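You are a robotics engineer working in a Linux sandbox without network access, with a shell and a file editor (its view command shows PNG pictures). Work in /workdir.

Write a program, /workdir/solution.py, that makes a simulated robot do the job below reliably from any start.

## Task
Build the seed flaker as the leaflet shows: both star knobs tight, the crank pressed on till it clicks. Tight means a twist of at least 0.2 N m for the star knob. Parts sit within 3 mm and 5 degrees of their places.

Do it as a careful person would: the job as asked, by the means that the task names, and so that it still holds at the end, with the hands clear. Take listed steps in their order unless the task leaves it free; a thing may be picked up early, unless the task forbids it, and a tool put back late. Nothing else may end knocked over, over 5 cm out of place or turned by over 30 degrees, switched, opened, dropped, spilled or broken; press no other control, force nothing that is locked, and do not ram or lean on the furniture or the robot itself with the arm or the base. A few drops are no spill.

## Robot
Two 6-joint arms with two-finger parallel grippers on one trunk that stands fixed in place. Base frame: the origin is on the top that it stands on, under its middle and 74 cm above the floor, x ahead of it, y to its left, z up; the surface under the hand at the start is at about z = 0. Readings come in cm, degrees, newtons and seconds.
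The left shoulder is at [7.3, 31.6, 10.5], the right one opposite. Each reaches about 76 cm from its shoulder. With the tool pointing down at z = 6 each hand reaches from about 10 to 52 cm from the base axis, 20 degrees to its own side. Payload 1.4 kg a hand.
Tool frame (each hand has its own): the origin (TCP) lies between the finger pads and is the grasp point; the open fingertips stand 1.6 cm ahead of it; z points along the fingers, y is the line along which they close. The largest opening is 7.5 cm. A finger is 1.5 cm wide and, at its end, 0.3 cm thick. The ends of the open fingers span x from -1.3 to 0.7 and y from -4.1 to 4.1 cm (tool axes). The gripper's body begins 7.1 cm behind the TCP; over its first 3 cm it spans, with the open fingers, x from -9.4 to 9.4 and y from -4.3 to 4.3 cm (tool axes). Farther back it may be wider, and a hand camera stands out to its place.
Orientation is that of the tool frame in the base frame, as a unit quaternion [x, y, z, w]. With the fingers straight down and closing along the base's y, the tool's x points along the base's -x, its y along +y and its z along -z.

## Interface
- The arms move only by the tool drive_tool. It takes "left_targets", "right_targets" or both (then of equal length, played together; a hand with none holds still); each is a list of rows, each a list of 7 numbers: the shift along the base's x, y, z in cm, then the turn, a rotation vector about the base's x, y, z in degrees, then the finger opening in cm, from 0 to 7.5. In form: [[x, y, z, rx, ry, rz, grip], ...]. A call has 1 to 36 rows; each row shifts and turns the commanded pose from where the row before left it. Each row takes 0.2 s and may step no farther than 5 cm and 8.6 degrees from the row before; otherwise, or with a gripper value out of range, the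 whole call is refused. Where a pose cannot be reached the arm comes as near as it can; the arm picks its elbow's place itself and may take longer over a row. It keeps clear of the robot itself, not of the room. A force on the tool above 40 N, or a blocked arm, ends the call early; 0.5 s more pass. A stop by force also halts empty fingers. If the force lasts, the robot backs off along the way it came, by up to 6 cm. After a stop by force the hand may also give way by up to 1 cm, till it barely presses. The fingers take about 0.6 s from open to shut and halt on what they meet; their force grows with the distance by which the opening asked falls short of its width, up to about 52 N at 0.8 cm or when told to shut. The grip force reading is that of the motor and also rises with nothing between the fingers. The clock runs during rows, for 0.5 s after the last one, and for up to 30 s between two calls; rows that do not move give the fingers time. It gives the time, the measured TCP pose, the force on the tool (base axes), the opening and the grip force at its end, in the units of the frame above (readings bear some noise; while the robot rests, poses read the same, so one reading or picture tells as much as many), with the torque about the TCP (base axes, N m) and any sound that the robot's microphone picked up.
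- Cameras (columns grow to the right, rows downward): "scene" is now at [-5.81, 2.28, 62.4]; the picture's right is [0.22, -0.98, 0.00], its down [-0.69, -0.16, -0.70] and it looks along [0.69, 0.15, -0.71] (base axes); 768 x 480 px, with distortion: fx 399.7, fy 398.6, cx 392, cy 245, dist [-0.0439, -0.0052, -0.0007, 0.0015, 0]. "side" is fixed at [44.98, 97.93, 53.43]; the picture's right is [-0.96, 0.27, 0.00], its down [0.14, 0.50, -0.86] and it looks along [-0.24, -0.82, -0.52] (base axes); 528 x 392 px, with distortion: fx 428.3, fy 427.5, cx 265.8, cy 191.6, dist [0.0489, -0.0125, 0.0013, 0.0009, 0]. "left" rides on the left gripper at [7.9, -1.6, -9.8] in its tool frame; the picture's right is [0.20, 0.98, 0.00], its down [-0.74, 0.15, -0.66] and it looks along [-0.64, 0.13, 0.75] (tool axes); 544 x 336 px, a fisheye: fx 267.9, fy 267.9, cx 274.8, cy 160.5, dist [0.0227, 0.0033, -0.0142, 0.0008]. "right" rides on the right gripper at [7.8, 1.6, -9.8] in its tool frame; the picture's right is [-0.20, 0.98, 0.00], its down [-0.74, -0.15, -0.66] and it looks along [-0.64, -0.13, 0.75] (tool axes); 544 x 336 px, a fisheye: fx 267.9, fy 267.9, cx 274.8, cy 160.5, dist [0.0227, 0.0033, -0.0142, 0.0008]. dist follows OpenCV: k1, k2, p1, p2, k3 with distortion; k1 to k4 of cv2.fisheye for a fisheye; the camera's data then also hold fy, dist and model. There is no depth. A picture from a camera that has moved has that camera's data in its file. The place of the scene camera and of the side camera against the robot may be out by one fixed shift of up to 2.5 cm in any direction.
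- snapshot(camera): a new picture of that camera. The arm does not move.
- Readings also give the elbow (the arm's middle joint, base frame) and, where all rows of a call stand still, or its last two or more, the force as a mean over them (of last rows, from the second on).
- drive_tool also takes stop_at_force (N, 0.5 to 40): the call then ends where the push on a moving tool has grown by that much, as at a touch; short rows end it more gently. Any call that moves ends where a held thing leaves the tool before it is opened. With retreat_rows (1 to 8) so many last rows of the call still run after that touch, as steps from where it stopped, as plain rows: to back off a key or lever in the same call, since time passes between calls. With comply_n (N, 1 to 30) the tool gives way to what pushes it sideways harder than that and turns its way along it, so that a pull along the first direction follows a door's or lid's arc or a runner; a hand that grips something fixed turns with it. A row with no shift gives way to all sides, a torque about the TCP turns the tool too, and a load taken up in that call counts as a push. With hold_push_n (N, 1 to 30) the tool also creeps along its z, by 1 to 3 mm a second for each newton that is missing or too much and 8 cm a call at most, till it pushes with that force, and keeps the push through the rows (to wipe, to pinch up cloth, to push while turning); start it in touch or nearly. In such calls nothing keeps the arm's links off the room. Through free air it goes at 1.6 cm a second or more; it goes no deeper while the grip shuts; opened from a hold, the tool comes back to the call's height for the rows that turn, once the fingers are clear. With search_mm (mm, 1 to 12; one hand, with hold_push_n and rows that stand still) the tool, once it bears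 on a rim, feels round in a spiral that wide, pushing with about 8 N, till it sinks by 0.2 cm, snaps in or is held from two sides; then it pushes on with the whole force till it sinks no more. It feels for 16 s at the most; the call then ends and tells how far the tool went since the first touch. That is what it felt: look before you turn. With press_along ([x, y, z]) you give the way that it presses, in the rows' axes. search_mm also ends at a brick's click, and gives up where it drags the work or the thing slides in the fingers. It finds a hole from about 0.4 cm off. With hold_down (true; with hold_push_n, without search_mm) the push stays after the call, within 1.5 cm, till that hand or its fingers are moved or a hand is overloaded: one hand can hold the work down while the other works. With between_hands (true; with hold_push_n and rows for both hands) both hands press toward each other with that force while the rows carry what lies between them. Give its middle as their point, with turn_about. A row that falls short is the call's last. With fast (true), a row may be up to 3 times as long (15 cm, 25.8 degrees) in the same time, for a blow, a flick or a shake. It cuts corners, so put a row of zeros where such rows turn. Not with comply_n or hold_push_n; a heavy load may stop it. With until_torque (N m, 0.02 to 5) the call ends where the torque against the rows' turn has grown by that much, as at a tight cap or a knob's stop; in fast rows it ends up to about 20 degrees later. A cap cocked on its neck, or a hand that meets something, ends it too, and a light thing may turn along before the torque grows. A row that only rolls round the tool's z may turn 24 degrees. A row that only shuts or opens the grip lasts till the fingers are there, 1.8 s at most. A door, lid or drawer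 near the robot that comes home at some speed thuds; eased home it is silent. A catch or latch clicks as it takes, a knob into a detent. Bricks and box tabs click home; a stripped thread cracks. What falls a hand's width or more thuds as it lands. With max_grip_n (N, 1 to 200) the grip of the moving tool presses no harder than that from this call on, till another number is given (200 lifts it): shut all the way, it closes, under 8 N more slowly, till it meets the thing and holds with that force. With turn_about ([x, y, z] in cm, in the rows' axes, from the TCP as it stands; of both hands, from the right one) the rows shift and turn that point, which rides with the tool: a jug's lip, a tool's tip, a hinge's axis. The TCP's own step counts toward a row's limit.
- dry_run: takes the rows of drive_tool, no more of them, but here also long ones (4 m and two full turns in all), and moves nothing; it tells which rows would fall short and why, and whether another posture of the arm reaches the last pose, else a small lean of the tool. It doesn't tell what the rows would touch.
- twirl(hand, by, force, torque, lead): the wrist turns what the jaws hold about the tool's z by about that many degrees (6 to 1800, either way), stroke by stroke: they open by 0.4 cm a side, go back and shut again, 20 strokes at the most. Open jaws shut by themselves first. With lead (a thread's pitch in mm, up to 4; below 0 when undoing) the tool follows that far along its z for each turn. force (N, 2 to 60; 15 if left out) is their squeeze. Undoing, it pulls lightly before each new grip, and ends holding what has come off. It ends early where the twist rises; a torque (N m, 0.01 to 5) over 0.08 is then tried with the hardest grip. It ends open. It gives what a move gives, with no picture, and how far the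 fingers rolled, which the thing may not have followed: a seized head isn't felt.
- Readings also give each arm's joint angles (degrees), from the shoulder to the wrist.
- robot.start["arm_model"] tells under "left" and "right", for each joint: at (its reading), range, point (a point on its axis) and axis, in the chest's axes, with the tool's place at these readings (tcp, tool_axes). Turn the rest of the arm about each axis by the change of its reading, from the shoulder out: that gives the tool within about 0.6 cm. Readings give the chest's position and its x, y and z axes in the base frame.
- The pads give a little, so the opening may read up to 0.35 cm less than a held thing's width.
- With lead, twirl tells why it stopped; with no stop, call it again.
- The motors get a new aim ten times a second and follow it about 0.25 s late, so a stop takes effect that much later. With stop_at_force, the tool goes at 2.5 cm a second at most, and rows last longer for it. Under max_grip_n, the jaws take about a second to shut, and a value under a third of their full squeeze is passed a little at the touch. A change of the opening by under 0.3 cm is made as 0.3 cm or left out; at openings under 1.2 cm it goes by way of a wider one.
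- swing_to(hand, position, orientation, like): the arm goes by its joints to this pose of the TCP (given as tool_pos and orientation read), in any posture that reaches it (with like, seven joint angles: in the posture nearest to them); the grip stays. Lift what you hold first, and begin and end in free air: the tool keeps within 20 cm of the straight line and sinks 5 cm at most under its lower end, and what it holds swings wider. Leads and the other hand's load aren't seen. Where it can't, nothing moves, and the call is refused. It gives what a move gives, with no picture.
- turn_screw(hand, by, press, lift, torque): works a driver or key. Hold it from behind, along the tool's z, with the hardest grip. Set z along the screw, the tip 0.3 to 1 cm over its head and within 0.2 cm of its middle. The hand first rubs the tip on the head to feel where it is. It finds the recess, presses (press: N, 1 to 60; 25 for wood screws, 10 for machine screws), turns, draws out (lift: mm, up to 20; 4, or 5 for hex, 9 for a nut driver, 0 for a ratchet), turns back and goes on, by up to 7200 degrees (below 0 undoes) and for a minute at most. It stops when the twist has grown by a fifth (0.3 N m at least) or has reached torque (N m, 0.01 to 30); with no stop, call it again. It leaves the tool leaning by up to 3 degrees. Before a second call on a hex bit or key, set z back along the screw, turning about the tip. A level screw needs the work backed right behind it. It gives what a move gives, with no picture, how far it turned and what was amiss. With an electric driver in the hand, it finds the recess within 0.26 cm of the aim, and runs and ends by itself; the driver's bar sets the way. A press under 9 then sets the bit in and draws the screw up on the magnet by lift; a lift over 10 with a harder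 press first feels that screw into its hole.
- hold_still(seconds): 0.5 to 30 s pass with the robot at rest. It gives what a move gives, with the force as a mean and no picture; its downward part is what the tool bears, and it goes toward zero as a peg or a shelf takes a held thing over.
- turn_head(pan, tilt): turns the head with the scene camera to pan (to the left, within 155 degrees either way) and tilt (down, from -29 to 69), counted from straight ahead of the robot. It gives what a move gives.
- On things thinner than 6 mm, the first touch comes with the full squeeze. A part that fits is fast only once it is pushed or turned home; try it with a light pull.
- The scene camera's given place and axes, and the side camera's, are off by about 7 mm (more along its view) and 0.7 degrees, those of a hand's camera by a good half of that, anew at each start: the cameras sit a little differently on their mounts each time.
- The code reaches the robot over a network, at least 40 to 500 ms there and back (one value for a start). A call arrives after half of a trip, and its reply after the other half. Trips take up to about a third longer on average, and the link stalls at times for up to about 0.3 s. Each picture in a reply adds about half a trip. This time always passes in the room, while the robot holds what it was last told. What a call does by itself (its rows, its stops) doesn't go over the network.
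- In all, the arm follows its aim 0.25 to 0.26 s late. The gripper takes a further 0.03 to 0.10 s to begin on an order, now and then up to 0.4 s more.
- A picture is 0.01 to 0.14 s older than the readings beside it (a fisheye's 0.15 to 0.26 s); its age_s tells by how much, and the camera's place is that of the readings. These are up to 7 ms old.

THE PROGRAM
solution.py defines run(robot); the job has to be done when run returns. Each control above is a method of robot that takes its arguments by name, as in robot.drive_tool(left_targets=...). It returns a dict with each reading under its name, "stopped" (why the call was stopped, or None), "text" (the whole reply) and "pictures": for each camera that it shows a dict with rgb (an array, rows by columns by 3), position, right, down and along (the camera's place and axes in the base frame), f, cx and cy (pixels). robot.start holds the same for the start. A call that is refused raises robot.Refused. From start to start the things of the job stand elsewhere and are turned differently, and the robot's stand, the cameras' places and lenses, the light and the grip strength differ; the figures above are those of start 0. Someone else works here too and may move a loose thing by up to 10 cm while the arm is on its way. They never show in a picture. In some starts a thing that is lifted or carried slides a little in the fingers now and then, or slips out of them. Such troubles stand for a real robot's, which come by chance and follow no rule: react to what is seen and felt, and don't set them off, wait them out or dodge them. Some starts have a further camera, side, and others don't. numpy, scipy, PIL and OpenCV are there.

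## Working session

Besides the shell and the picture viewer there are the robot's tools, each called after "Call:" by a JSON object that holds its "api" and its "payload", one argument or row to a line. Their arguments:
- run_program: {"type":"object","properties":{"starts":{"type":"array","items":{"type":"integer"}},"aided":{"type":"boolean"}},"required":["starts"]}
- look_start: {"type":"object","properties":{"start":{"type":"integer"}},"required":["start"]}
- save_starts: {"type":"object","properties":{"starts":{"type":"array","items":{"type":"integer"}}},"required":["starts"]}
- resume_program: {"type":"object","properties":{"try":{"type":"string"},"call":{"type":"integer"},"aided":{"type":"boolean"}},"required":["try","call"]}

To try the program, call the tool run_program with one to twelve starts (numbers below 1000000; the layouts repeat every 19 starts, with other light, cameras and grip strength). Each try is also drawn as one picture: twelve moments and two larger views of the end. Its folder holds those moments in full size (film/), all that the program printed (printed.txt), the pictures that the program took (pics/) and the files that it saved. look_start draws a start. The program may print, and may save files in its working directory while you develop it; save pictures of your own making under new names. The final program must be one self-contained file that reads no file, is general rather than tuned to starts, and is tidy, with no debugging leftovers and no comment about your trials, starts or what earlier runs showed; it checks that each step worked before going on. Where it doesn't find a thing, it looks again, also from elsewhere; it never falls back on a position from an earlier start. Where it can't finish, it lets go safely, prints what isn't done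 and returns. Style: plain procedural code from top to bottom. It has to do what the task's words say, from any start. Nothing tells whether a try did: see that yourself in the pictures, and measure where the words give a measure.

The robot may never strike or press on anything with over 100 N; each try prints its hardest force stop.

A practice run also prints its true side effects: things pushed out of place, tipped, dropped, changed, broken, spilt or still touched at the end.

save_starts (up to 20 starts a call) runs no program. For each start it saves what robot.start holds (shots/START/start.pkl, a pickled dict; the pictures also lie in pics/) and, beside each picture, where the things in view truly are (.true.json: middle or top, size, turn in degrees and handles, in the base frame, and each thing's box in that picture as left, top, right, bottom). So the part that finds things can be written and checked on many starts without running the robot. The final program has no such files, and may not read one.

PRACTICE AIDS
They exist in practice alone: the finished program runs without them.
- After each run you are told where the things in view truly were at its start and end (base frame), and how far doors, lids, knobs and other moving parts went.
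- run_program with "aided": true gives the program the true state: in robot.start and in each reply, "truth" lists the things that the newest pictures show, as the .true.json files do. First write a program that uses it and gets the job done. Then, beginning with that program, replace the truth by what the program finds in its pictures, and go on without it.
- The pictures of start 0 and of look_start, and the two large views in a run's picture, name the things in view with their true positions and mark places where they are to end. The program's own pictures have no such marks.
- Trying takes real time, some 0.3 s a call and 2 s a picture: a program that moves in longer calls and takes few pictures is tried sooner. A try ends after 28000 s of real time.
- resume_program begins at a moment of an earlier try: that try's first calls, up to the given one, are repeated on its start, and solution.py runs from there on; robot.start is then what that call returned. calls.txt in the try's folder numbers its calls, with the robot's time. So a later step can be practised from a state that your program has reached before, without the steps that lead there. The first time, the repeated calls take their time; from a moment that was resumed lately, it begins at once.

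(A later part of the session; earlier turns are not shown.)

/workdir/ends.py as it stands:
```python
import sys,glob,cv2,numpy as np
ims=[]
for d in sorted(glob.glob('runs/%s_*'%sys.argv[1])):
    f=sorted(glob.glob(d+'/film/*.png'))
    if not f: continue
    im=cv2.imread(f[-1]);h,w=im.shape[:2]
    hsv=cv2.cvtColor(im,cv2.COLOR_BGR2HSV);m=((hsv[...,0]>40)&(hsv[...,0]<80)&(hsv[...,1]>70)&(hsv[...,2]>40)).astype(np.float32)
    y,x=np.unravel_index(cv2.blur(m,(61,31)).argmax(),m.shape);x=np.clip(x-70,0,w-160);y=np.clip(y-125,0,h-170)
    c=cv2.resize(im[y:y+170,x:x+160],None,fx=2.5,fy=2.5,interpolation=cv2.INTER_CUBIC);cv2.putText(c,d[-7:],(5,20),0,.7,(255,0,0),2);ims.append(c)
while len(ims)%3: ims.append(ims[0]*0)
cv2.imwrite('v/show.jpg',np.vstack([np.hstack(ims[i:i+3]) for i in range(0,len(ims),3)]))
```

Call:
{"api": "run_program", "payload": {
  "starts": [83,84,85,86,87]
}}

```text
start 83: the program ran to its end; ended at 2174 s after 842 calls; force stops 0; side effects: none; picture: runs/059_start83/film.png
truly, at the start (base frame, cm): flaker foot middle [39.8, 24.5, 1.3], turned -174.0 degrees; flaker side middle [43.9, 51.3, 7.0], turned -90.0 degrees; guard panel middle [41.4, 61.1, 3.4], turned -90.0 degrees; bearing block middle [32.4, 49.8, 1.9], turned -90.0 degrees; bearing block middle [26.4, 49.8, 1.9], turned -90.0 degrees; flaker side middle [43.9, 44.8, 7.0], turned 90.0 degrees; guard panel middle [46.9, 61.1, 3.4], turned -90.0 degrees; bearing block middle [32.4, 44.0, 1.9], turned -90.0 degrees; bearing block middle [26.4, 44.0, 1.9], turned -90.0 degrees; long roller middle [26.5, 0.6, 2.0], turned 0.0 degrees; short roller middle [33.2, 2.0, 2.0], turned 0.0 degrees; flaker top middle [29.9, 60.3, 1.9], turned -90.0 degrees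; seed hopper middle [49.4, -15.9, 3.9], turned -173.0 degrees; hopper lid middle [34.8, -17.0, 2.1], turned -90.0 degrees; flake drawer middle [44.4, -6.0, 2.2], turned -90.0 degrees; star knob middle [26.0, -12.5, 1.2], turned -90.0 degrees
truly, at the end (base frame, cm): flaker foot middle [30.0, 23.3, 1.3], turned -63.0 degrees; flaker side middle [28.2, 26.8, 7.6], turned -63.0 degrees; guard panel middle [26.5, 21.6, 9.4], turned 117.0 degrees; bearing block middle [26.7, 26.1, 10.9], turned -63.0 degrees; bearing block middle [30.4, 19.0, 10.9], turned -64.0 degrees; flaker side middle [31.8, 19.7, 7.6], turned 116.0 degrees; guard panel middle [33.5, 25.0, 9.4], turned 117.0 degrees; bearing block middle [29.6, 27.6, 10.9], turned -63.0 degrees; bearing block middle [33.3, 20.5, 10.9], turned -63.0 degrees; long roller middle [29.2, 21.3, 9.0], turned -153.0 degrees; short roller middle [31.5, 24.0, 9.0], turned 27.0 degrees; flaker top middle [30.0, 23.2, 13.0], turned -62.0 degrees; seed hopper middle [30.0, 23.2, 16.2], turned -147.0 degrees; hopper lid middle [29.9, 23.2, 20.7], turned -35.0 degrees; flake drawer middle [29.0, 22.8, 4.4], turned -63.0 degrees; star knob middle [28.2, 26.8, 14.3], turned -41.0 degrees
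Trying again, as the panel 2 isn't where it was.
The knob 1 is tight at 0.35 N m.
The knob 2 is tight at 0.37 N m.
The crank has clicked on.
Trying again, as the drawer doesn't go in.
The seed flaker is built.

start 84: the program ran to its end; ended at 2196 s after 834 calls; force stops 0; side effects: none; picture: runs/059_start84/film.png
truly, at the start (base frame, cm): flaker foot middle [35.3, 23.1, 1.3], turned -108.0 degrees; flaker side middle [38.7, 49.2, 7.0], turned -87.0 degrees; guard panel middle [35.7, 58.8, 3.4], turned -87.0 degrees; bearing block middle [27.3, 47.1, 1.9], turned -87.0 degrees; bearing block middle [21.3, 46.7, 1.9], turned -87.0 degrees; flaker side middle [39.1, 42.7, 7.0], turned 93.0 degrees; guard panel middle [41.2, 59.1, 3.4], turned -87.0 degrees; bearing block middle [27.6, 41.3, 1.9], turned -87.0 degrees; bearing block middle [21.7, 41.0, 1.9], turned -87.0 degrees; long roller middle [21.5, 0.6, 2.0], turned 0.0 degrees; short roller middle [28.2, 2.0, 2.0], turned 0.0 degrees; flaker top middle [24.3, 57.4, 1.9], turned -87.0 degrees; seed hopper middle [45.0, -18.6, 4.0], turned -95.0 degrees; hopper lid middle [29.8, -17.0, 2.1], turned -90.0 degrees; flake drawer middle [39.4, -6.0, 2.2], turned -90.0 degrees; star knob middle [21.0, -12.5, 1.2], turned -90.0 degrees
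truly, at the end (base frame, cm): flaker foot middle [32.3, 23.3, 1.3], turned -70.0 degrees; flaker side middle [30.9, 27.0, 7.6], turned -70.0 degrees; guard panel middle [36.0, 24.7, 9.4], turned 110.0 degrees; bearing block middle [29.4, 26.5, 10.9], turned -70.0 degrees; bearing block middle [32.5, 27.6, 10.9], turned -69.0 degrees; flaker side middle [33.7, 19.6, 7.6], turned 110.0 degrees; guard panel middle [28.7, 22.0, 9.4], turned 110.0 degrees; bearing block middle [35.3, 20.2, 10.9], turned 110.0 degrees; bearing block middle [32.2, 19.0, 10.9], turned -70.0 degrees; long roller middle [31.3, 21.4, 9.0], turned -160.0 degrees; short roller middle [33.9, 23.9, 9.0], turned 20.0 degrees; flaker top middle [32.3, 23.3, 13.0], turned -71.0 degrees; seed hopper middle [32.3, 23.3, 16.2], turned -112.0 degrees; hopper lid middle [32.2, 23.3, 20.7], turned -41.0 degrees; flake drawer middle [31.3, 22.9, 4.4], turned -70.0 degrees; star knob middle [31.0, 27.0, 14.3], turned -109.0 degrees
Trying again, as an arm was stopped while on its way: stopped in row 7 (left hand): the held thing left the tool; the commanded pose is now the measured one.
Trying again, as the block 1 isn't where it was.
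Trying again, as the panel 1 lies where no hand can take it.
The knob 1 is tight at 0.35 N m.
The knob 2 is tight at 0.33 N m.
The crank has clicked on.
Trying again, as an arm was stopped while pushing in the drawer: left hand out of reach, approached as far as the arm can.
The seed flaker is built.

start 85: the program ran to its end; ended at 2157 s after 878 calls; force stops 0; side effects: none; picture: runs/059_start85/film.png
truly, at the start (base frame, cm): flaker foot middle [39.4, 22.0, 1.3], turned 95.0 degrees; flaker side middle [43.5, 45.8, 7.0], turned -86.0 degrees; guard panel middle [40.4, 55.3, 3.4], turned -86.0 degrees; bearing block middle [32.1, 43.6, 1.9], turned -86.0 degrees; bearing block middle [26.1, 43.2, 1.9], turned -86.0 degrees; flaker side middle [43.8, 39.3, 7.0], turned 94.0 degrees; guard panel middle [45.9, 55.7, 3.4], turned -86.0 degrees; bearing block middle [32.5, 37.8, 1.9], turned -86.0 degrees; bearing block middle [26.5, 37.4, 1.9], turned -86.0 degrees; long roller middle [26.5, -4.4, 2.0], turned 0.0 degrees; short roller middle [33.2, -3.0, 2.0], turned 0.0 degrees; flaker top middle [29.0, 53.9, 1.9], turned -86.0 degrees; seed hopper middle [47.6, -21.2, 3.9], turned -14.0 degrees; hopper lid middle [34.8, -22.0, 2.1], turned -90.0 degrees; flake drawer middle [44.4, -11.0, 2.2], turned -90.0 degrees; star knob middle [35.4, -13.5, 1.2], turned 68.0 degrees
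truly, at the end (base frame, cm): flaker foot middle [31.9, 18.3, 1.3], turned -71.0 degrees; flaker side middle [30.6, 22.1, 7.6], turned -71.0 degrees; guard panel middle [35.5, 19.6, 9.4], turned 109.0 degrees; bearing block middle [29.0, 21.5, 10.9], turned -71.0 degrees; bearing block middle [31.6, 14.0, 10.9], turned -71.0 degrees; flaker side middle [33.2, 14.6, 7.6], turned 109.0 degrees; guard panel middle [28.2, 17.1, 9.4], turned 109.0 degrees; bearing block middle [32.1, 22.6, 10.9], turned -71.0 degrees; bearing block middle [34.7, 15.1, 10.9], turned -71.0 degrees; long roller middle [30.8, 16.4, 9.0], turned -161.0 degrees; short roller middle [33.4, 18.9, 9.0], turned -161.0 degrees; flaker top middle [31.9, 18.3, 13.0], turned -72.0 degrees; seed hopper middle [32.0, 18.2, 16.2], turned 34.0 degrees; hopper lid middle [32.0, 18.1, 20.7], turned -72.0 degrees; flake drawer middle [30.8, 18.0, 4.4], turned -71.0 degrees; star knob middle [33.2, 14.6, 14.3], turned 130.0 degrees
The knob 1 is tight at 0.34 N m.
The knob 2 is tight at 0.36 N m.
The crank has clicked on.
Trying again, as an arm was stopped while pushing in the drawer: left hand out of reach, approached as far as the arm can.
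The seed flaker is built.

start 86: the program ran to its end; ended at 1971 s after 816 calls; force stops 0; side effects: none; picture: runs/059_start86/film.png
truly, at the start (base frame, cm): flaker foot middle [40.7, 18.1, 1.3], turned 106.0 degrees; flaker side middle [42.9, 44.7, 7.0], turned -82.0 degrees; guard panel middle [39.2, 54.0, 3.4], turned -82.0 degrees; bearing block middle [31.7, 41.7, 1.9], turned -82.0 degrees; bearing block middle [25.8, 40.9, 1.9], turned -82.0 degrees; flaker side middle [43.7, 38.3, 7.0], turned 98.0 degrees; guard panel middle [44.6, 54.8, 3.4], turned -82.0 degrees; bearing block middle [32.5, 36.0, 1.9], turned -82.0 degrees; bearing block middle [26.6, 35.2, 1.9], turned -82.0 degrees; long roller middle [26.5, -4.4, 2.0], turned 0.0 degrees; short roller middle [33.2, -3.0, 2.0], turned 0.0 degrees; flaker top middle [27.9, 51.8, 1.9], turned -82.0 degrees; seed hopper middle [49.0, -23.5, 3.9], turned 21.0 degrees; hopper lid middle [34.8, -22.0, 2.1], turned -90.0 degrees; flake drawer middle [44.4, -11.0, 2.2], turned -90.0 degrees; star knob middle [26.0, -17.5, 1.2], turned -90.0 degrees
truly, at the end (base frame, cm): flaker foot middle [28.9, 17.3, 1.3], turned -71.0 degrees; flaker side middle [27.6, 21.1, 7.6], turned -71.0 degrees; guard panel middle [32.6, 18.6, 9.4], turned 109.0 degrees; bearing block middle [28.7, 13.0, 10.9], turned -71.0 degrees; bearing block middle [26.1, 20.6, 10.9], turned -71.0 degrees; flaker side middle [30.3, 13.6, 7.6], turned 109.0 degrees; guard panel middle [25.3, 16.1, 9.4], turned 109.0 degrees; bearing block middle [31.8, 14.1, 10.9], turned -71.0 degrees; bearing block middle [29.2, 21.7, 10.9], turned -71.0 degrees; long roller middle [27.8, 15.5, 9.0], turned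 -161.0 degrees; short roller middle [30.5, 17.9, 9.0], turned 19.0 degrees; flaker top middle [29.0, 17.3, 13.0], turned 109.0 degrees; seed hopper middle [29.1, 17.3, 16.2], turned 159.0 degrees; hopper lid middle [29.1, 17.4, 20.7], turned -71.0 degrees; flake drawer middle [27.8, 17.1, 4.4], turned -71.0 degrees; star knob middle [27.6, 21.1, 14.3], turned 14.0 degrees
The knob 1 is tight at 0.36 N m.
The knob 2 is tight at 0.35 N m.
The crank has clicked on.
The seed flaker is built.

start 87: the program ran to its end; ended at 1843 s after 723 calls; force stops 0; side effects: none; picture: runs/059_start87/film.png
truly, at the start (base frame, cm): flaker foot middle [36.0, 21.5, 1.3], turned -97.0 degrees; flaker side middle [42.9, 43.8, 7.0], turned -91.0 degrees; guard panel middle [40.6, 53.6, 3.4], turned -91.0 degrees; bearing block middle [31.4, 42.6, 1.9], turned -91.0 degrees; bearing block middle [25.4, 42.7, 1.9], turned -91.0 degrees; flaker side middle [42.3, 36.5, 7.0], turned 89.0 degrees; guard panel middle [46.1, 53.5, 3.4], turned -91.0 degrees; bearing block middle [31.3, 36.8, 1.9], turned -91.0 degrees; bearing block middle [25.3, 36.9, 1.9], turned -91.0 degrees; long roller middle [26.5, -4.4, 2.0], turned 0.0 degrees; short roller middle [33.2, -3.0, 2.0], turned 0.0 degrees; flaker top middle [29.1, 53.1, 1.9], turned -91.0 degrees; seed hopper middle [48.3, -26.5, 4.0], turned 11.0 degrees; hopper lid middle [34.8, -22.0, 2.1], turned -90.0 degrees; flake drawer middle [44.4, -11.0, 2.2], turned -90.0 degrees; star knob middle [26.0, -17.5, 1.2], turned -90.0 degrees
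truly, at the end (base frame, cm): flaker foot middle [31.8, 18.4, 1.3], turned -73.0 degrees; flaker side middle [30.7, 22.2, 7.6], turned -73.0 degrees; guard panel middle [35.6, 19.6, 9.4], turned 107.0 degrees; bearing block middle [29.1, 21.7, 11.0], turned -73.0 degrees; bearing block middle [31.4, 14.1, 11.0], turned -74.0 degrees; flaker side middle [33.0, 14.6, 7.6], turned 106.0 degrees; guard panel middle [28.1, 17.3, 9.4], turned 107.0 degrees; bearing block middle [32.2, 22.7, 10.9], turned -73.0 degrees; bearing block middle [34.5, 15.0, 10.9], turned -73.0 degrees; long roller middle [30.7, 16.6, 9.0], turned -163.0 degrees; short roller middle [33.4, 18.8, 9.0], turned 17.0 degrees; flaker top middle [31.8, 18.3, 13.0], turned -72.0 degrees; seed hopper middle [31.9, 18.3, 16.2], turned 92.0 degrees; hopper lid middle [32.0, 18.3, 20.7], turned -74.0 degrees; flake drawer middle [30.7, 18.2, 4.4], turned -73.0 degrees; star knob middle [33.0, 14.6, 14.3], turned 31.0 degrees
The knob 1 is tight at 0.34 N m.
The knob 2 is tight at 0.35 N m.
The crank has clicked on.
Trying again, as the fingers didn't close well on the hopper.
The seed flaker is built.
```

```bash
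cd /workdir && python3 ends.py 059
```

```text
(no output)
```

View /workdir/v/show.jpg

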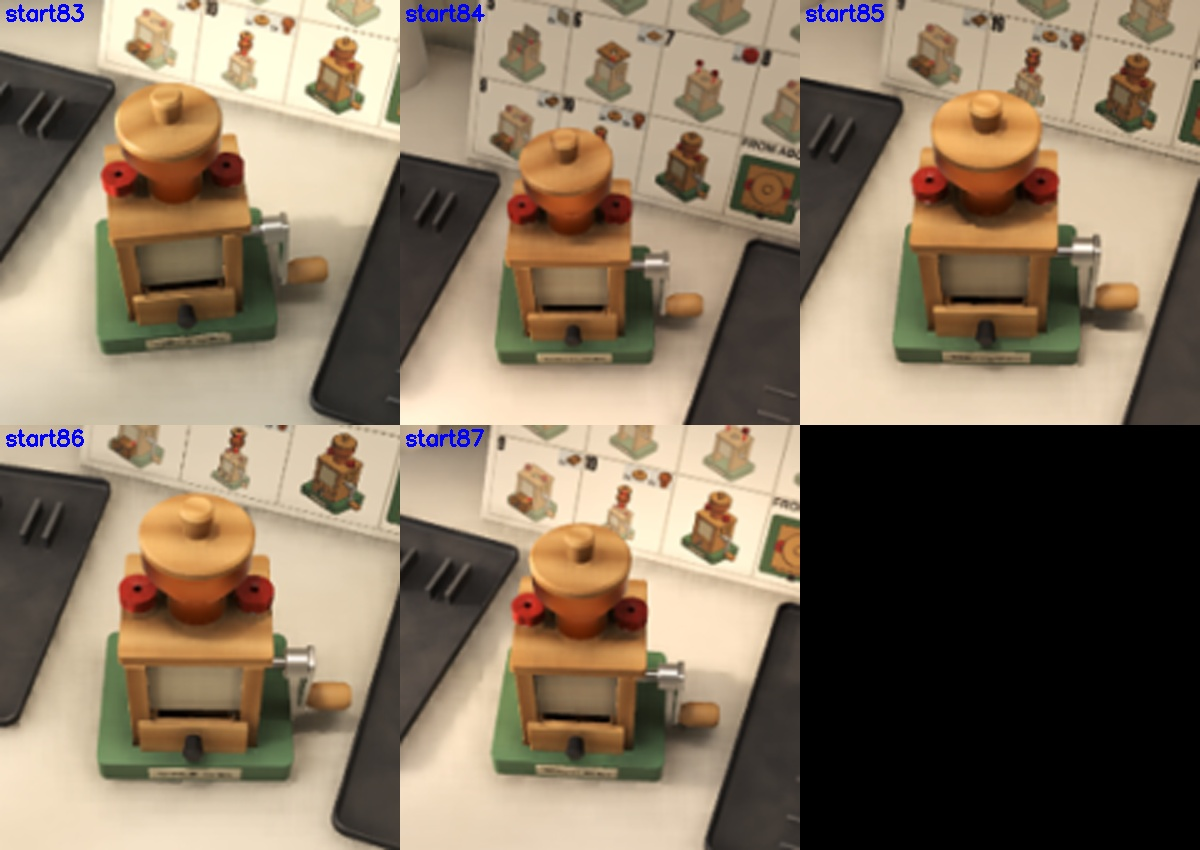

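Call:
{"api": "run_program", "payload": {
  "starts": [88,89,90,91,92]
}}

```text
start 88: the program ran to its end; ended at 1960 s after 718 calls; force stops 0; side effects: none; picture: runs/060_start88/film.png
truly, at the start (base frame, cm): flaker foot middle [40.6, 19.2, 1.3], turned -86.0 degrees; flaker side middle [43.8, 43.6, 7.0], turned -91.0 degrees; guard panel middle [41.6, 53.4, 3.4], turned -91.0 degrees; bearing block middle [32.3, 42.4, 1.9], turned -91.0 degrees; bearing block middle [26.3, 42.6, 1.9], turned -91.0 degrees; flaker side middle [43.5, 36.4, 7.0], turned 89.0 degrees; guard panel middle [47.1, 53.3, 3.4], turned -91.0 degrees; bearing block middle [32.1, 36.6, 1.9], turned -91.0 degrees; bearing block middle [26.1, 36.8, 1.9], turned -91.0 degrees; long roller middle [26.5, -4.4, 2.0], turned 0.0 degrees; short roller middle [33.2, -3.0, 2.0], turned 0.0 degrees; flaker top middle [30.1, 53.0, 1.9], turned -91.0 degrees; seed hopper middle [46.0, -22.5, 3.9], turned -90.0 degrees; hopper lid middle [34.8, -22.0, 2.1], turned -90.0 degrees; flake drawer middle [43.2, -10.7, 2.2], turned -90.0 degrees; star knob middle [26.0, -17.5, 1.2], turned -90.0 degrees
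truly, at the end (base frame, cm): flaker foot middle [33.1, 16.8, 1.3], turned -76.0 degrees; flaker side middle [32.2, 20.7, 7.6], turned -76.0 degrees; guard panel middle [36.9, 17.8, 9.4], turned 104.0 degrees; bearing block middle [30.6, 20.3, 10.9], turned -76.0 degrees; bearing block middle [32.5, 12.5, 10.9], turned -76.0 degrees; flaker side middle [34.1, 13.0, 7.6], turned 104.0 degrees; guard panel middle [29.4, 15.9, 9.4], turned 104.0 degrees; bearing block middle [33.8, 21.1, 10.9], turned -76.0 degrees; bearing block middle [35.7, 13.4, 10.9], turned -76.0 degrees; long roller middle [31.9, 15.0, 9.0], turned -166.0 degrees; short roller middle [34.7, 17.2, 9.0], turned 14.0 degrees; flaker top middle [33.2, 16.8, 13.0], turned -75.0 degrees; seed hopper middle [33.3, 16.8, 16.2], turned 17.0 degrees; hopper lid middle [33.4, 16.8, 20.7], turned -76.0 degrees; flake drawer middle [32.0, 16.6, 4.4], turned -76.0 degrees; star knob middle [32.2, 20.7, 14.3], turned 2.0 degrees
The knob 1 is tight at 0.36 N m.
The knob 2 is tight at 0.37 N m.
The crank has clicked on.
Trying again, as the drawer isn't where it was.
The seed flaker is built.

start 89: the program ran to its end; ended at 1793 s after 733 calls; force stops 0; side effects: none; picture: runs/060_start89/film.png
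truly, at the start (base frame, cm): flaker foot middle [37.9, 22.4, 1.3], turned 179.0 degrees; flaker side middle [44.5, 45.5, 7.0], turned -90.0 degrees; guard panel middle [42.0, 55.2, 3.4], turned -90.0 degrees; bearing block middle [33.0, 44.0, 1.9], turned -90.0 degrees; bearing block middle [27.0, 44.0, 1.9], turned -90.0 degrees; flaker side middle [44.5, 39.0, 7.0], turned 90.0 degrees; guard panel middle [47.5, 55.2, 3.4], turned -90.0 degrees; bearing block middle [33.0, 38.2, 1.9], turned -90.0 degrees; bearing block middle [27.0, 38.2, 1.9], turned -90.0 degrees; long roller middle [26.5, -4.4, 2.0], turned 0.0 degrees; short roller middle [33.2, -3.0, 2.0], turned 0.0 degrees; flaker top middle [30.5, 54.5, 1.9], turned -90.0 degrees; seed hopper middle [44.5, -25.7, 3.9], turned -171.0 degrees; hopper lid middle [34.8, -22.0, 2.1], turned -90.0 degrees; flake drawer middle [44.4, -11.0, 2.2], turned -90.0 degrees; star knob middle [35.3, -12.8, 1.2], turned -71.0 degrees
truly, at the end (base frame, cm): flaker foot middle [29.2, 18.0, 1.3], turned -76.0 degrees; flaker side middle [28.2, 21.8, 7.6], turned -76.0 degrees; guard panel middle [33.0, 18.9, 9.4], turned 104.0 degrees; bearing block middle [28.6, 13.7, 11.0], turned -76.0 degrees; bearing block middle [26.6, 21.4, 11.0], turned -76.0 degrees; flaker side middle [30.2, 14.1, 7.6], turned 104.0 degrees; guard panel middle [25.5, 17.1, 9.4], turned 104.0 degrees; bearing block middle [31.8, 14.5, 10.9], turned -76.0 degrees; bearing block middle [29.8, 22.2, 10.9], turned -76.0 degrees; long roller middle [28.0, 16.2, 9.0], turned -166.0 degrees; short roller middle [30.8, 18.3, 9.0], turned 15.0 degrees; flaker top middle [29.2, 17.9, 13.0], turned -75.0 degrees; seed hopper middle [29.3, 17.9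, 16.2], turned -125.0 degrees; hopper lid middle [29.4, 17.8, 20.7], turned -77.0 degrees; flake drawer middle [28.1, 17.8, 4.4], turned -76.0 degrees; star knob middle [30.2, 14.1, 14.3], turned 27.0 degrees
Trying again, as an arm was stopped while lifting the top: stopped in row 5 (left hand): the held thing left the tool; the commanded pose is now the measured one.
The knob 1 is tight at 0.33 N m.
The knob 2 is tight at 0.35 N m.
The crank has clicked on.
The seed flaker is built.

start 90: the program ran to its end; ended at 1747 s after 718 calls; force stops 0; side effects: none; picture: runs/060_start90/film.png
truly, at the start (base frame, cm): flaker foot middle [41.1, 25.5, 1.3], turned 19.0 degrees; flaker side middle [44.5, 50.5, 7.0], turned -90.0 degrees; guard panel middle [42.0, 60.2, 3.4], turned -90.0 degrees; bearing block middle [33.0, 49.0, 1.9], turned -90.0 degrees; bearing block middle [27.0, 49.0, 1.9], turned -90.0 degrees; flaker side middle [44.5, 44.0, 7.0], turned 90.0 degrees; guard panel middle [47.5, 60.2, 3.4], turned -90.0 degrees; bearing block middle [33.0, 43.2, 1.9], turned -90.0 degrees; bearing block middle [27.0, 43.2, 1.9], turned -90.0 degrees; long roller middle [26.5, 0.6, 2.0], turned 0.0 degrees; short roller middle [33.2, 2.0, 2.0], turned 0.0 degrees; flaker top middle [30.5, 59.5, 1.9], turned -90.0 degrees; seed hopper middle [50.0, -18.1, 4.0], turned -48.0 degrees; hopper lid middle [34.8, -17.0, 2.1], turned -90.0 degrees; flake drawer middle [44.4, -6.0, 2.2], turned -90.0 degrees; star knob middle [26.0, -12.5, 1.2], turned -90.0 degrees
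truly, at the end (base frame, cm): flaker foot middle [34.4, 23.8, 1.3], turned -60.0 degrees; flaker side middle [32.4, 27.2, 7.6], turned -60.0 degrees; guard panel middle [37.8, 25.8, 9.4], turned 121.0 degrees; bearing block middle [31.0, 26.4, 10.9], turned -60.0 degrees; bearing block middle [35.1, 19.5, 10.9], turned -60.0 degrees; flaker side middle [36.5, 20.4, 7.6], turned 120.0 degrees; guard panel middle [31.1, 21.9, 9.4], turned 121.0 degrees; bearing block middle [33.8, 28.1, 10.9], turned -60.0 degrees; bearing block middle [37.9, 21.2, 10.9], turned -60.0 degrees; long roller middle [33.8, 21.8, 9.0], turned -149.0 degrees; short roller middle [35.9, 24.6, 9.0], turned 31.0 degrees; flaker top middle [34.5, 23.7, 13.0], turned -59.0 degrees; seed hopper middle [34.5, 23.8, 16.2], turned -57.0 degrees; hopper lid middle [34.5, 23.8, 20.7], turned -60.0 degrees; flake drawer middle [33.5, 23.3, 4.4], turned -59.0 degrees; star knob middle [32.4, 27.2, 14.3], turned -40.0 degrees
Trying again, as an arm was stopped while lifting the side 2: the side 2 has slipped.
The knob 1 is tight at 0.36 N m.
The knob 2 is tight at 0.35 N m.
The crank has clicked on.
The seed flaker is built.

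start 91: the program ran to its end; ended at 1870 s after 772 calls; force stops 0; side effects: none; picture: runs/060_start91/film.png
truly, at the start (base frame, cm): flaker foot middle [35.7, 24.9, 1.3], turned 128.0 degrees; flaker side middle [38.5, 50.3, 7.0], turned -90.0 degrees; guard panel middle [36.6, 60.0, 3.4], turned -90.0 degrees; bearing block middle [27.6, 48.8, 1.9], turned -90.0 degrees; bearing block middle [21.6, 48.8, 1.9], turned -90.0 degrees; flaker side middle [39.1, 43.8, 7.0], turned 90.0 degrees; guard panel middle [42.1, 60.0, 3.4], turned -90.0 degrees; bearing block middle [27.6, 43.0, 1.9], turned -90.0 degrees; bearing block middle [21.6, 43.0, 1.9], turned -90.0 degrees; long roller middle [21.5, 0.6, 2.0], turned 0.0 degrees; short roller middle [28.2, 2.0, 2.0], turned 0.0 degrees; flaker top middle [25.1, 59.3, 1.9], turned -90.0 degrees; seed hopper middle [42.0, -20.1, 3.9], turned -79.0 degrees; hopper lid middle [29.8, -17.0, 2.1], turned -90.0 degrees; flake drawer middle [39.4, -6.0, 2.2], turned -90.0 degrees; star knob middle [21.0, -12.5, 1.2], turned -90.0 degrees
truly, at the end (base frame, cm): flaker foot middle [32.6, 23.9, 1.3], turned -59.0 degrees; flaker side middle [30.5, 27.3, 7.6], turned -59.0 degrees; guard panel middle [36.0, 25.9, 9.4], turned 122.0 degrees; bearing block middle [29.1, 26.5, 11.0], turned -59.0 degrees; bearing block middle [33.3, 19.7, 11.0], turned -59.0 degrees; flaker side middle [34.7, 20.5, 7.6], turned 121.0 degrees; guard panel middle [29.3, 21.9, 9.4], turned 122.0 degrees; bearing block middle [31.9, 28.2, 10.9], turned -58.0 degrees; bearing block middle [36.2, 21.4, 10.9], turned -59.0 degrees; long roller middle [31.9, 21.9, 9.0], turned -148.0 degrees; short roller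 middle [34.0, 24.8, 9.0], turned 32.0 degrees; flaker top middle [32.7, 24.0, 13.0], turned 122.0 degrees; seed hopper middle [32.7, 23.9, 16.2], turned 80.0 degrees; hopper lid middle [32.8, 23.9, 20.7], turned -30.0 degrees; flake drawer middle [31.6, 23.4, 4.4], turned -58.0 degrees; star knob middle [30.5, 27.3, 14.3], turned -37.0 degrees
Trying again, as the short roller isn't where it was.
The knob 1 is tight at 0.34 N m.
The knob 2 is tight at 0.34 N m.
Trying again, as the crank isn't where it was.
The crank has clicked on.
The seed flaker is built.

start 92: the program ran to its end; ended at 2065 s after 814 calls; force stops 0; side effects: none; picture: runs/060_start92/film.png
truly, at the start (base frame, cm): flaker foot middle [38.7, 21.9, 1.3], turned -102.0 degrees; flaker side middle [44.3, 45.9, 7.0], turned -91.0 degrees; guard panel middle [41.9, 55.7, 3.4], turned -91.0 degrees; bearing block middle [32.8, 44.6, 1.9], turned -91.0 degrees; bearing block middle [26.8, 44.7, 1.9], turned -91.0 degrees; flaker side middle [43.9, 38.6, 7.0], turned 89.0 degrees; guard panel middle [47.4, 55.6, 3.4], turned -91.0 degrees; bearing block middle [32.7, 38.8, 1.9], turned -91.0 degrees; bearing block middle [26.7, 38.9, 1.9], turned -91.0 degrees; long roller middle [26.5, -4.4, 2.0], turned 0.0 degrees; short roller middle [33.2, -3.0, 2.0], turned 0.0 degrees; flaker top middle [30.4, 55.1, 1.9], turned -91.0 degrees; seed hopper middle [46.0, -22.5, 3.9], turned -90.0 degrees; hopper lid middle [34.8, -22.0, 2.1], turned -90.0 degrees; flake drawer middle [44.4, -11.0, 2.2], turned -90.0 degrees; star knob middle [26.0, -17.5, 1.2], turned -90.0 degrees
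truly, at the end (base frame, cm): flaker foot middle [29.3, 15.8, 1.3], turned -81.0 degrees; flaker side middle [28.7, 19.8, 7.6], turned -80.0 degrees; guard panel middle [33.2, 16.5, 9.4], turned 100.0 degrees; bearing block middle [27.1, 19.5, 11.0], turned -80.0 degrees; bearing block middle [31.7, 12.2, 10.9], turned -81.0 degrees; flaker side middle [30.0, 11.9, 7.6], turned 99.0 degrees; guard panel middle [25.5, 15.2, 9.4], turned 100.0 degrees; bearing block middle [28.4, 11.6, 11.0], turned 99.0 degrees; bearing block middle [30.3, 20.1, 10.9], turned -80.0 degrees; long roller middle [28.0, 14.2, 9.0], turned -170.0 degrees; short roller middle [31.0, 16.2, 9.0], turned 10.0 degrees; flaker top middle [29.4, 15.9, 13.0], turned -81.0 degrees; seed hopper middle [29.5, 15.8, 16.2], turned -87.0 degrees; hopper lid middle [29.5, 15.8, 20.7], turned -81.0 degrees; flake drawer middle [28.2, 15.7, 4.4], turned -80.0 degrees; star knob middle [28.7, 19.8, 14.3], turned 29.0 degrees
Trying again, as an arm was stopped while lifting the block 2: stopped in row 5 (left hand): the held thing left the tool; the commanded pose is now the measured one.
Trying again, as an arm was stopped while on its way: stopped in row 12 (left hand): the held thing left the tool; the commanded pose is now the measured one.
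The knob 1 is tight at 0.35 N m.
The knob 2 is tight at 0.34 N m.
The crank has clicked on.
The seed flaker is built.
```

```bash
cd /workdir && python3 ends.py 060; cmp solution.py frozen/final_e.py && echo same; python3 lint.py solution.py; grep -n -i -E "truth|open\(|pickle|imwrite|\.save|start [0-9]|debug|trial" solution.py | head; sed -n 1,40p solution.py
```

```text
same
unused top ['run']
lines 2630 long []
"""Build the seed flaker as its leaflet shows.

The parts are found by their colours and edges. One Kalman filter holds the poses of all parts
together with the errors of the arms and cameras, and every picture refines it. Each part is picked,
measured in the hand, lined up over its place under both hand cameras, put in and checked.
Lengths are in cm and angles in degrees; poses are 4 x 4 matrices.
"""
from functools import cache
from itertools import islice, product
from types import SimpleNamespace

import cv2
import numpy as np
from numpy.linalg import inv, norm
from scipy.sparse.csgraph import dijkstra
from scipy.spatial import ConvexHull

HANDS = ("left", "right")
RAD = np.pi / 180
UP = np.array([0.0, 0.0, 1.0])
WORLD = SimpleNamespace()


class Trouble(Exception):
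    """A step did not work."""


# ---------------------------------------------------------------------------------------- geometry

def frame(origin=(0, 0, 0), turn=(0, 0, 0)):
    """The pose with that origin and that rotation vector or matrix."""
    T = np.eye(4)
    T[:3, 3] = origin
    T[:3, :3] = turn if np.ndim(turn) == 2 else cv2.Rodrigues(np.asarray(turn, float) * RAD)[0]
    return T


def at(x=0, y=0, z=0, yaw=0):
    return frame((x, y, z), (0, 0, yaw))
```

View /workdir/v/show.jpg

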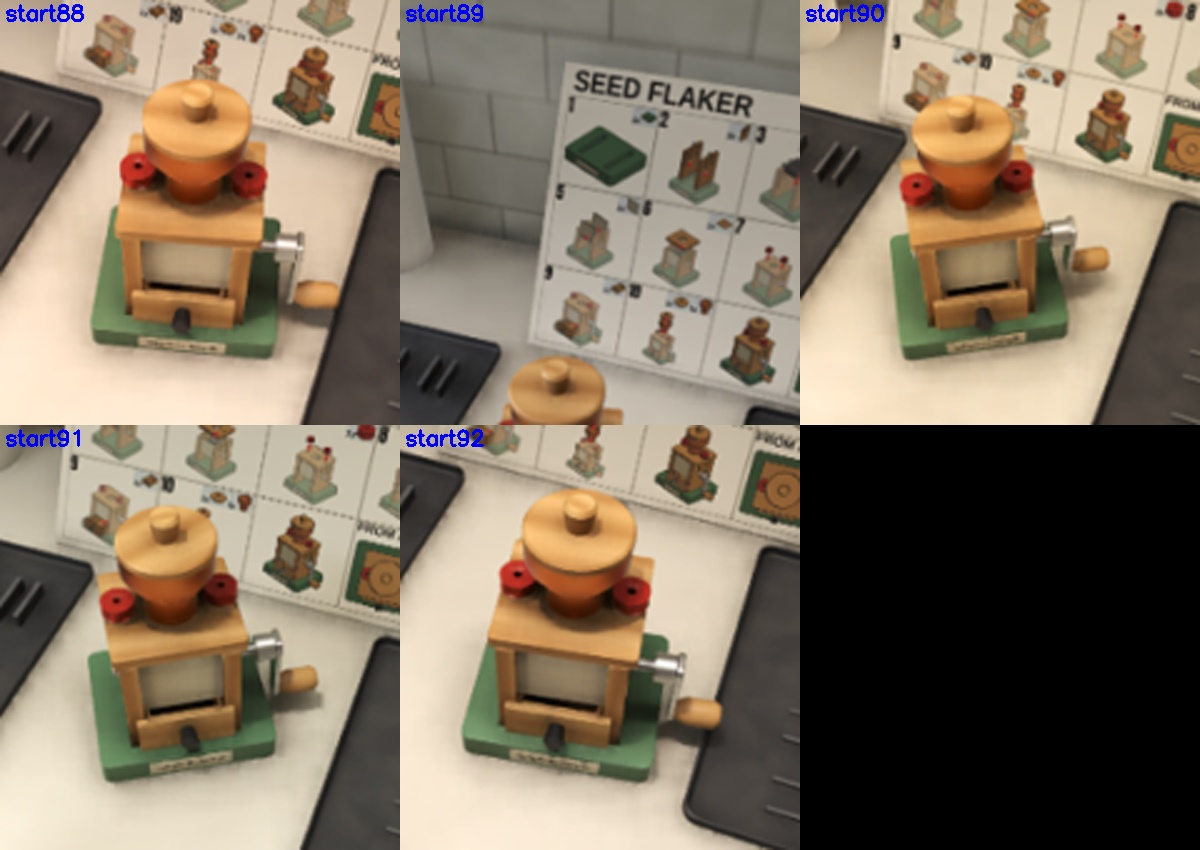

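View /workdir/runs/060_start89/film.png

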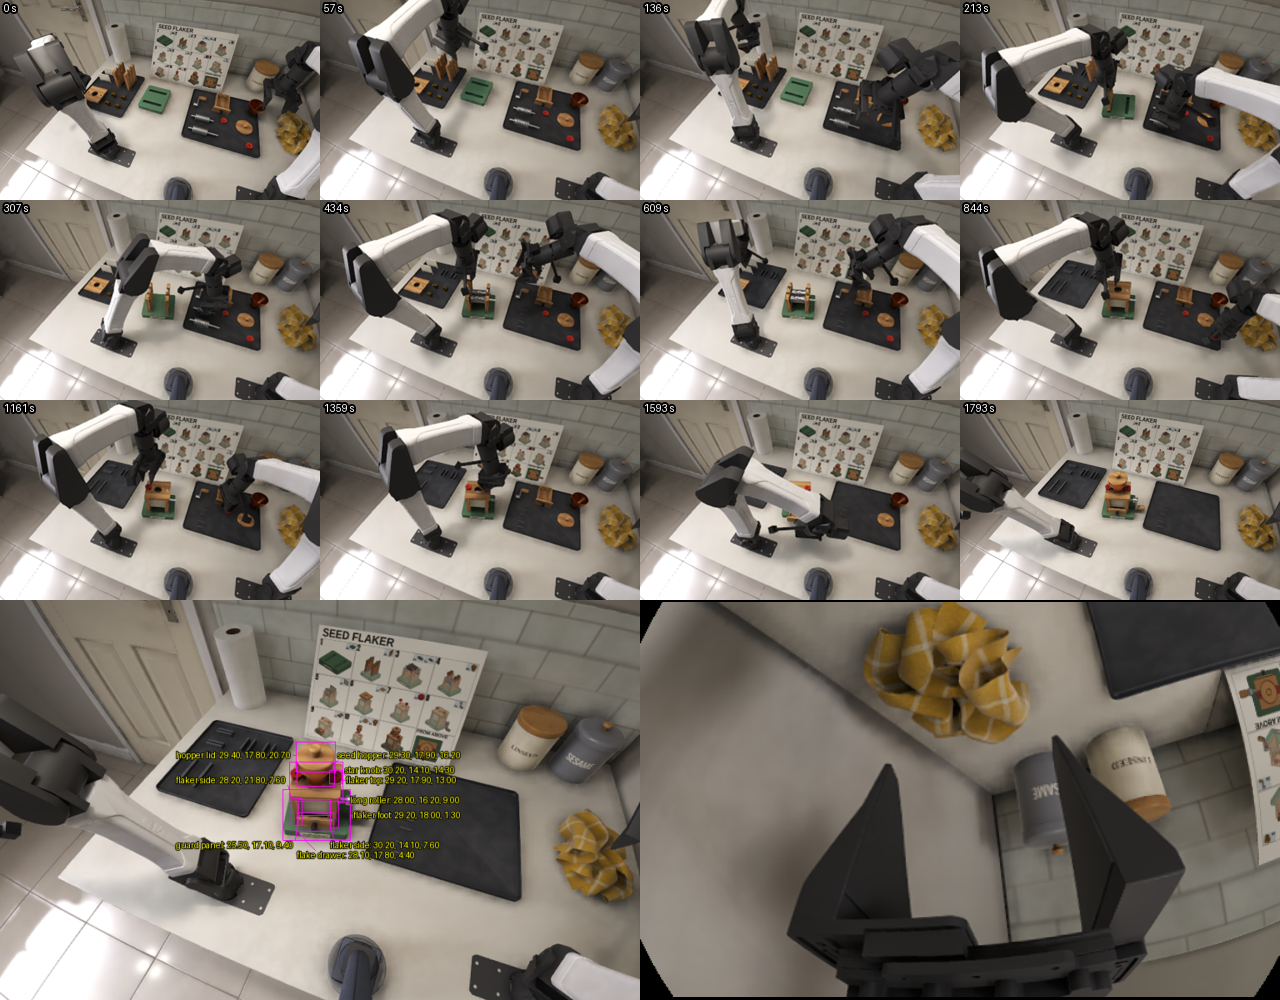

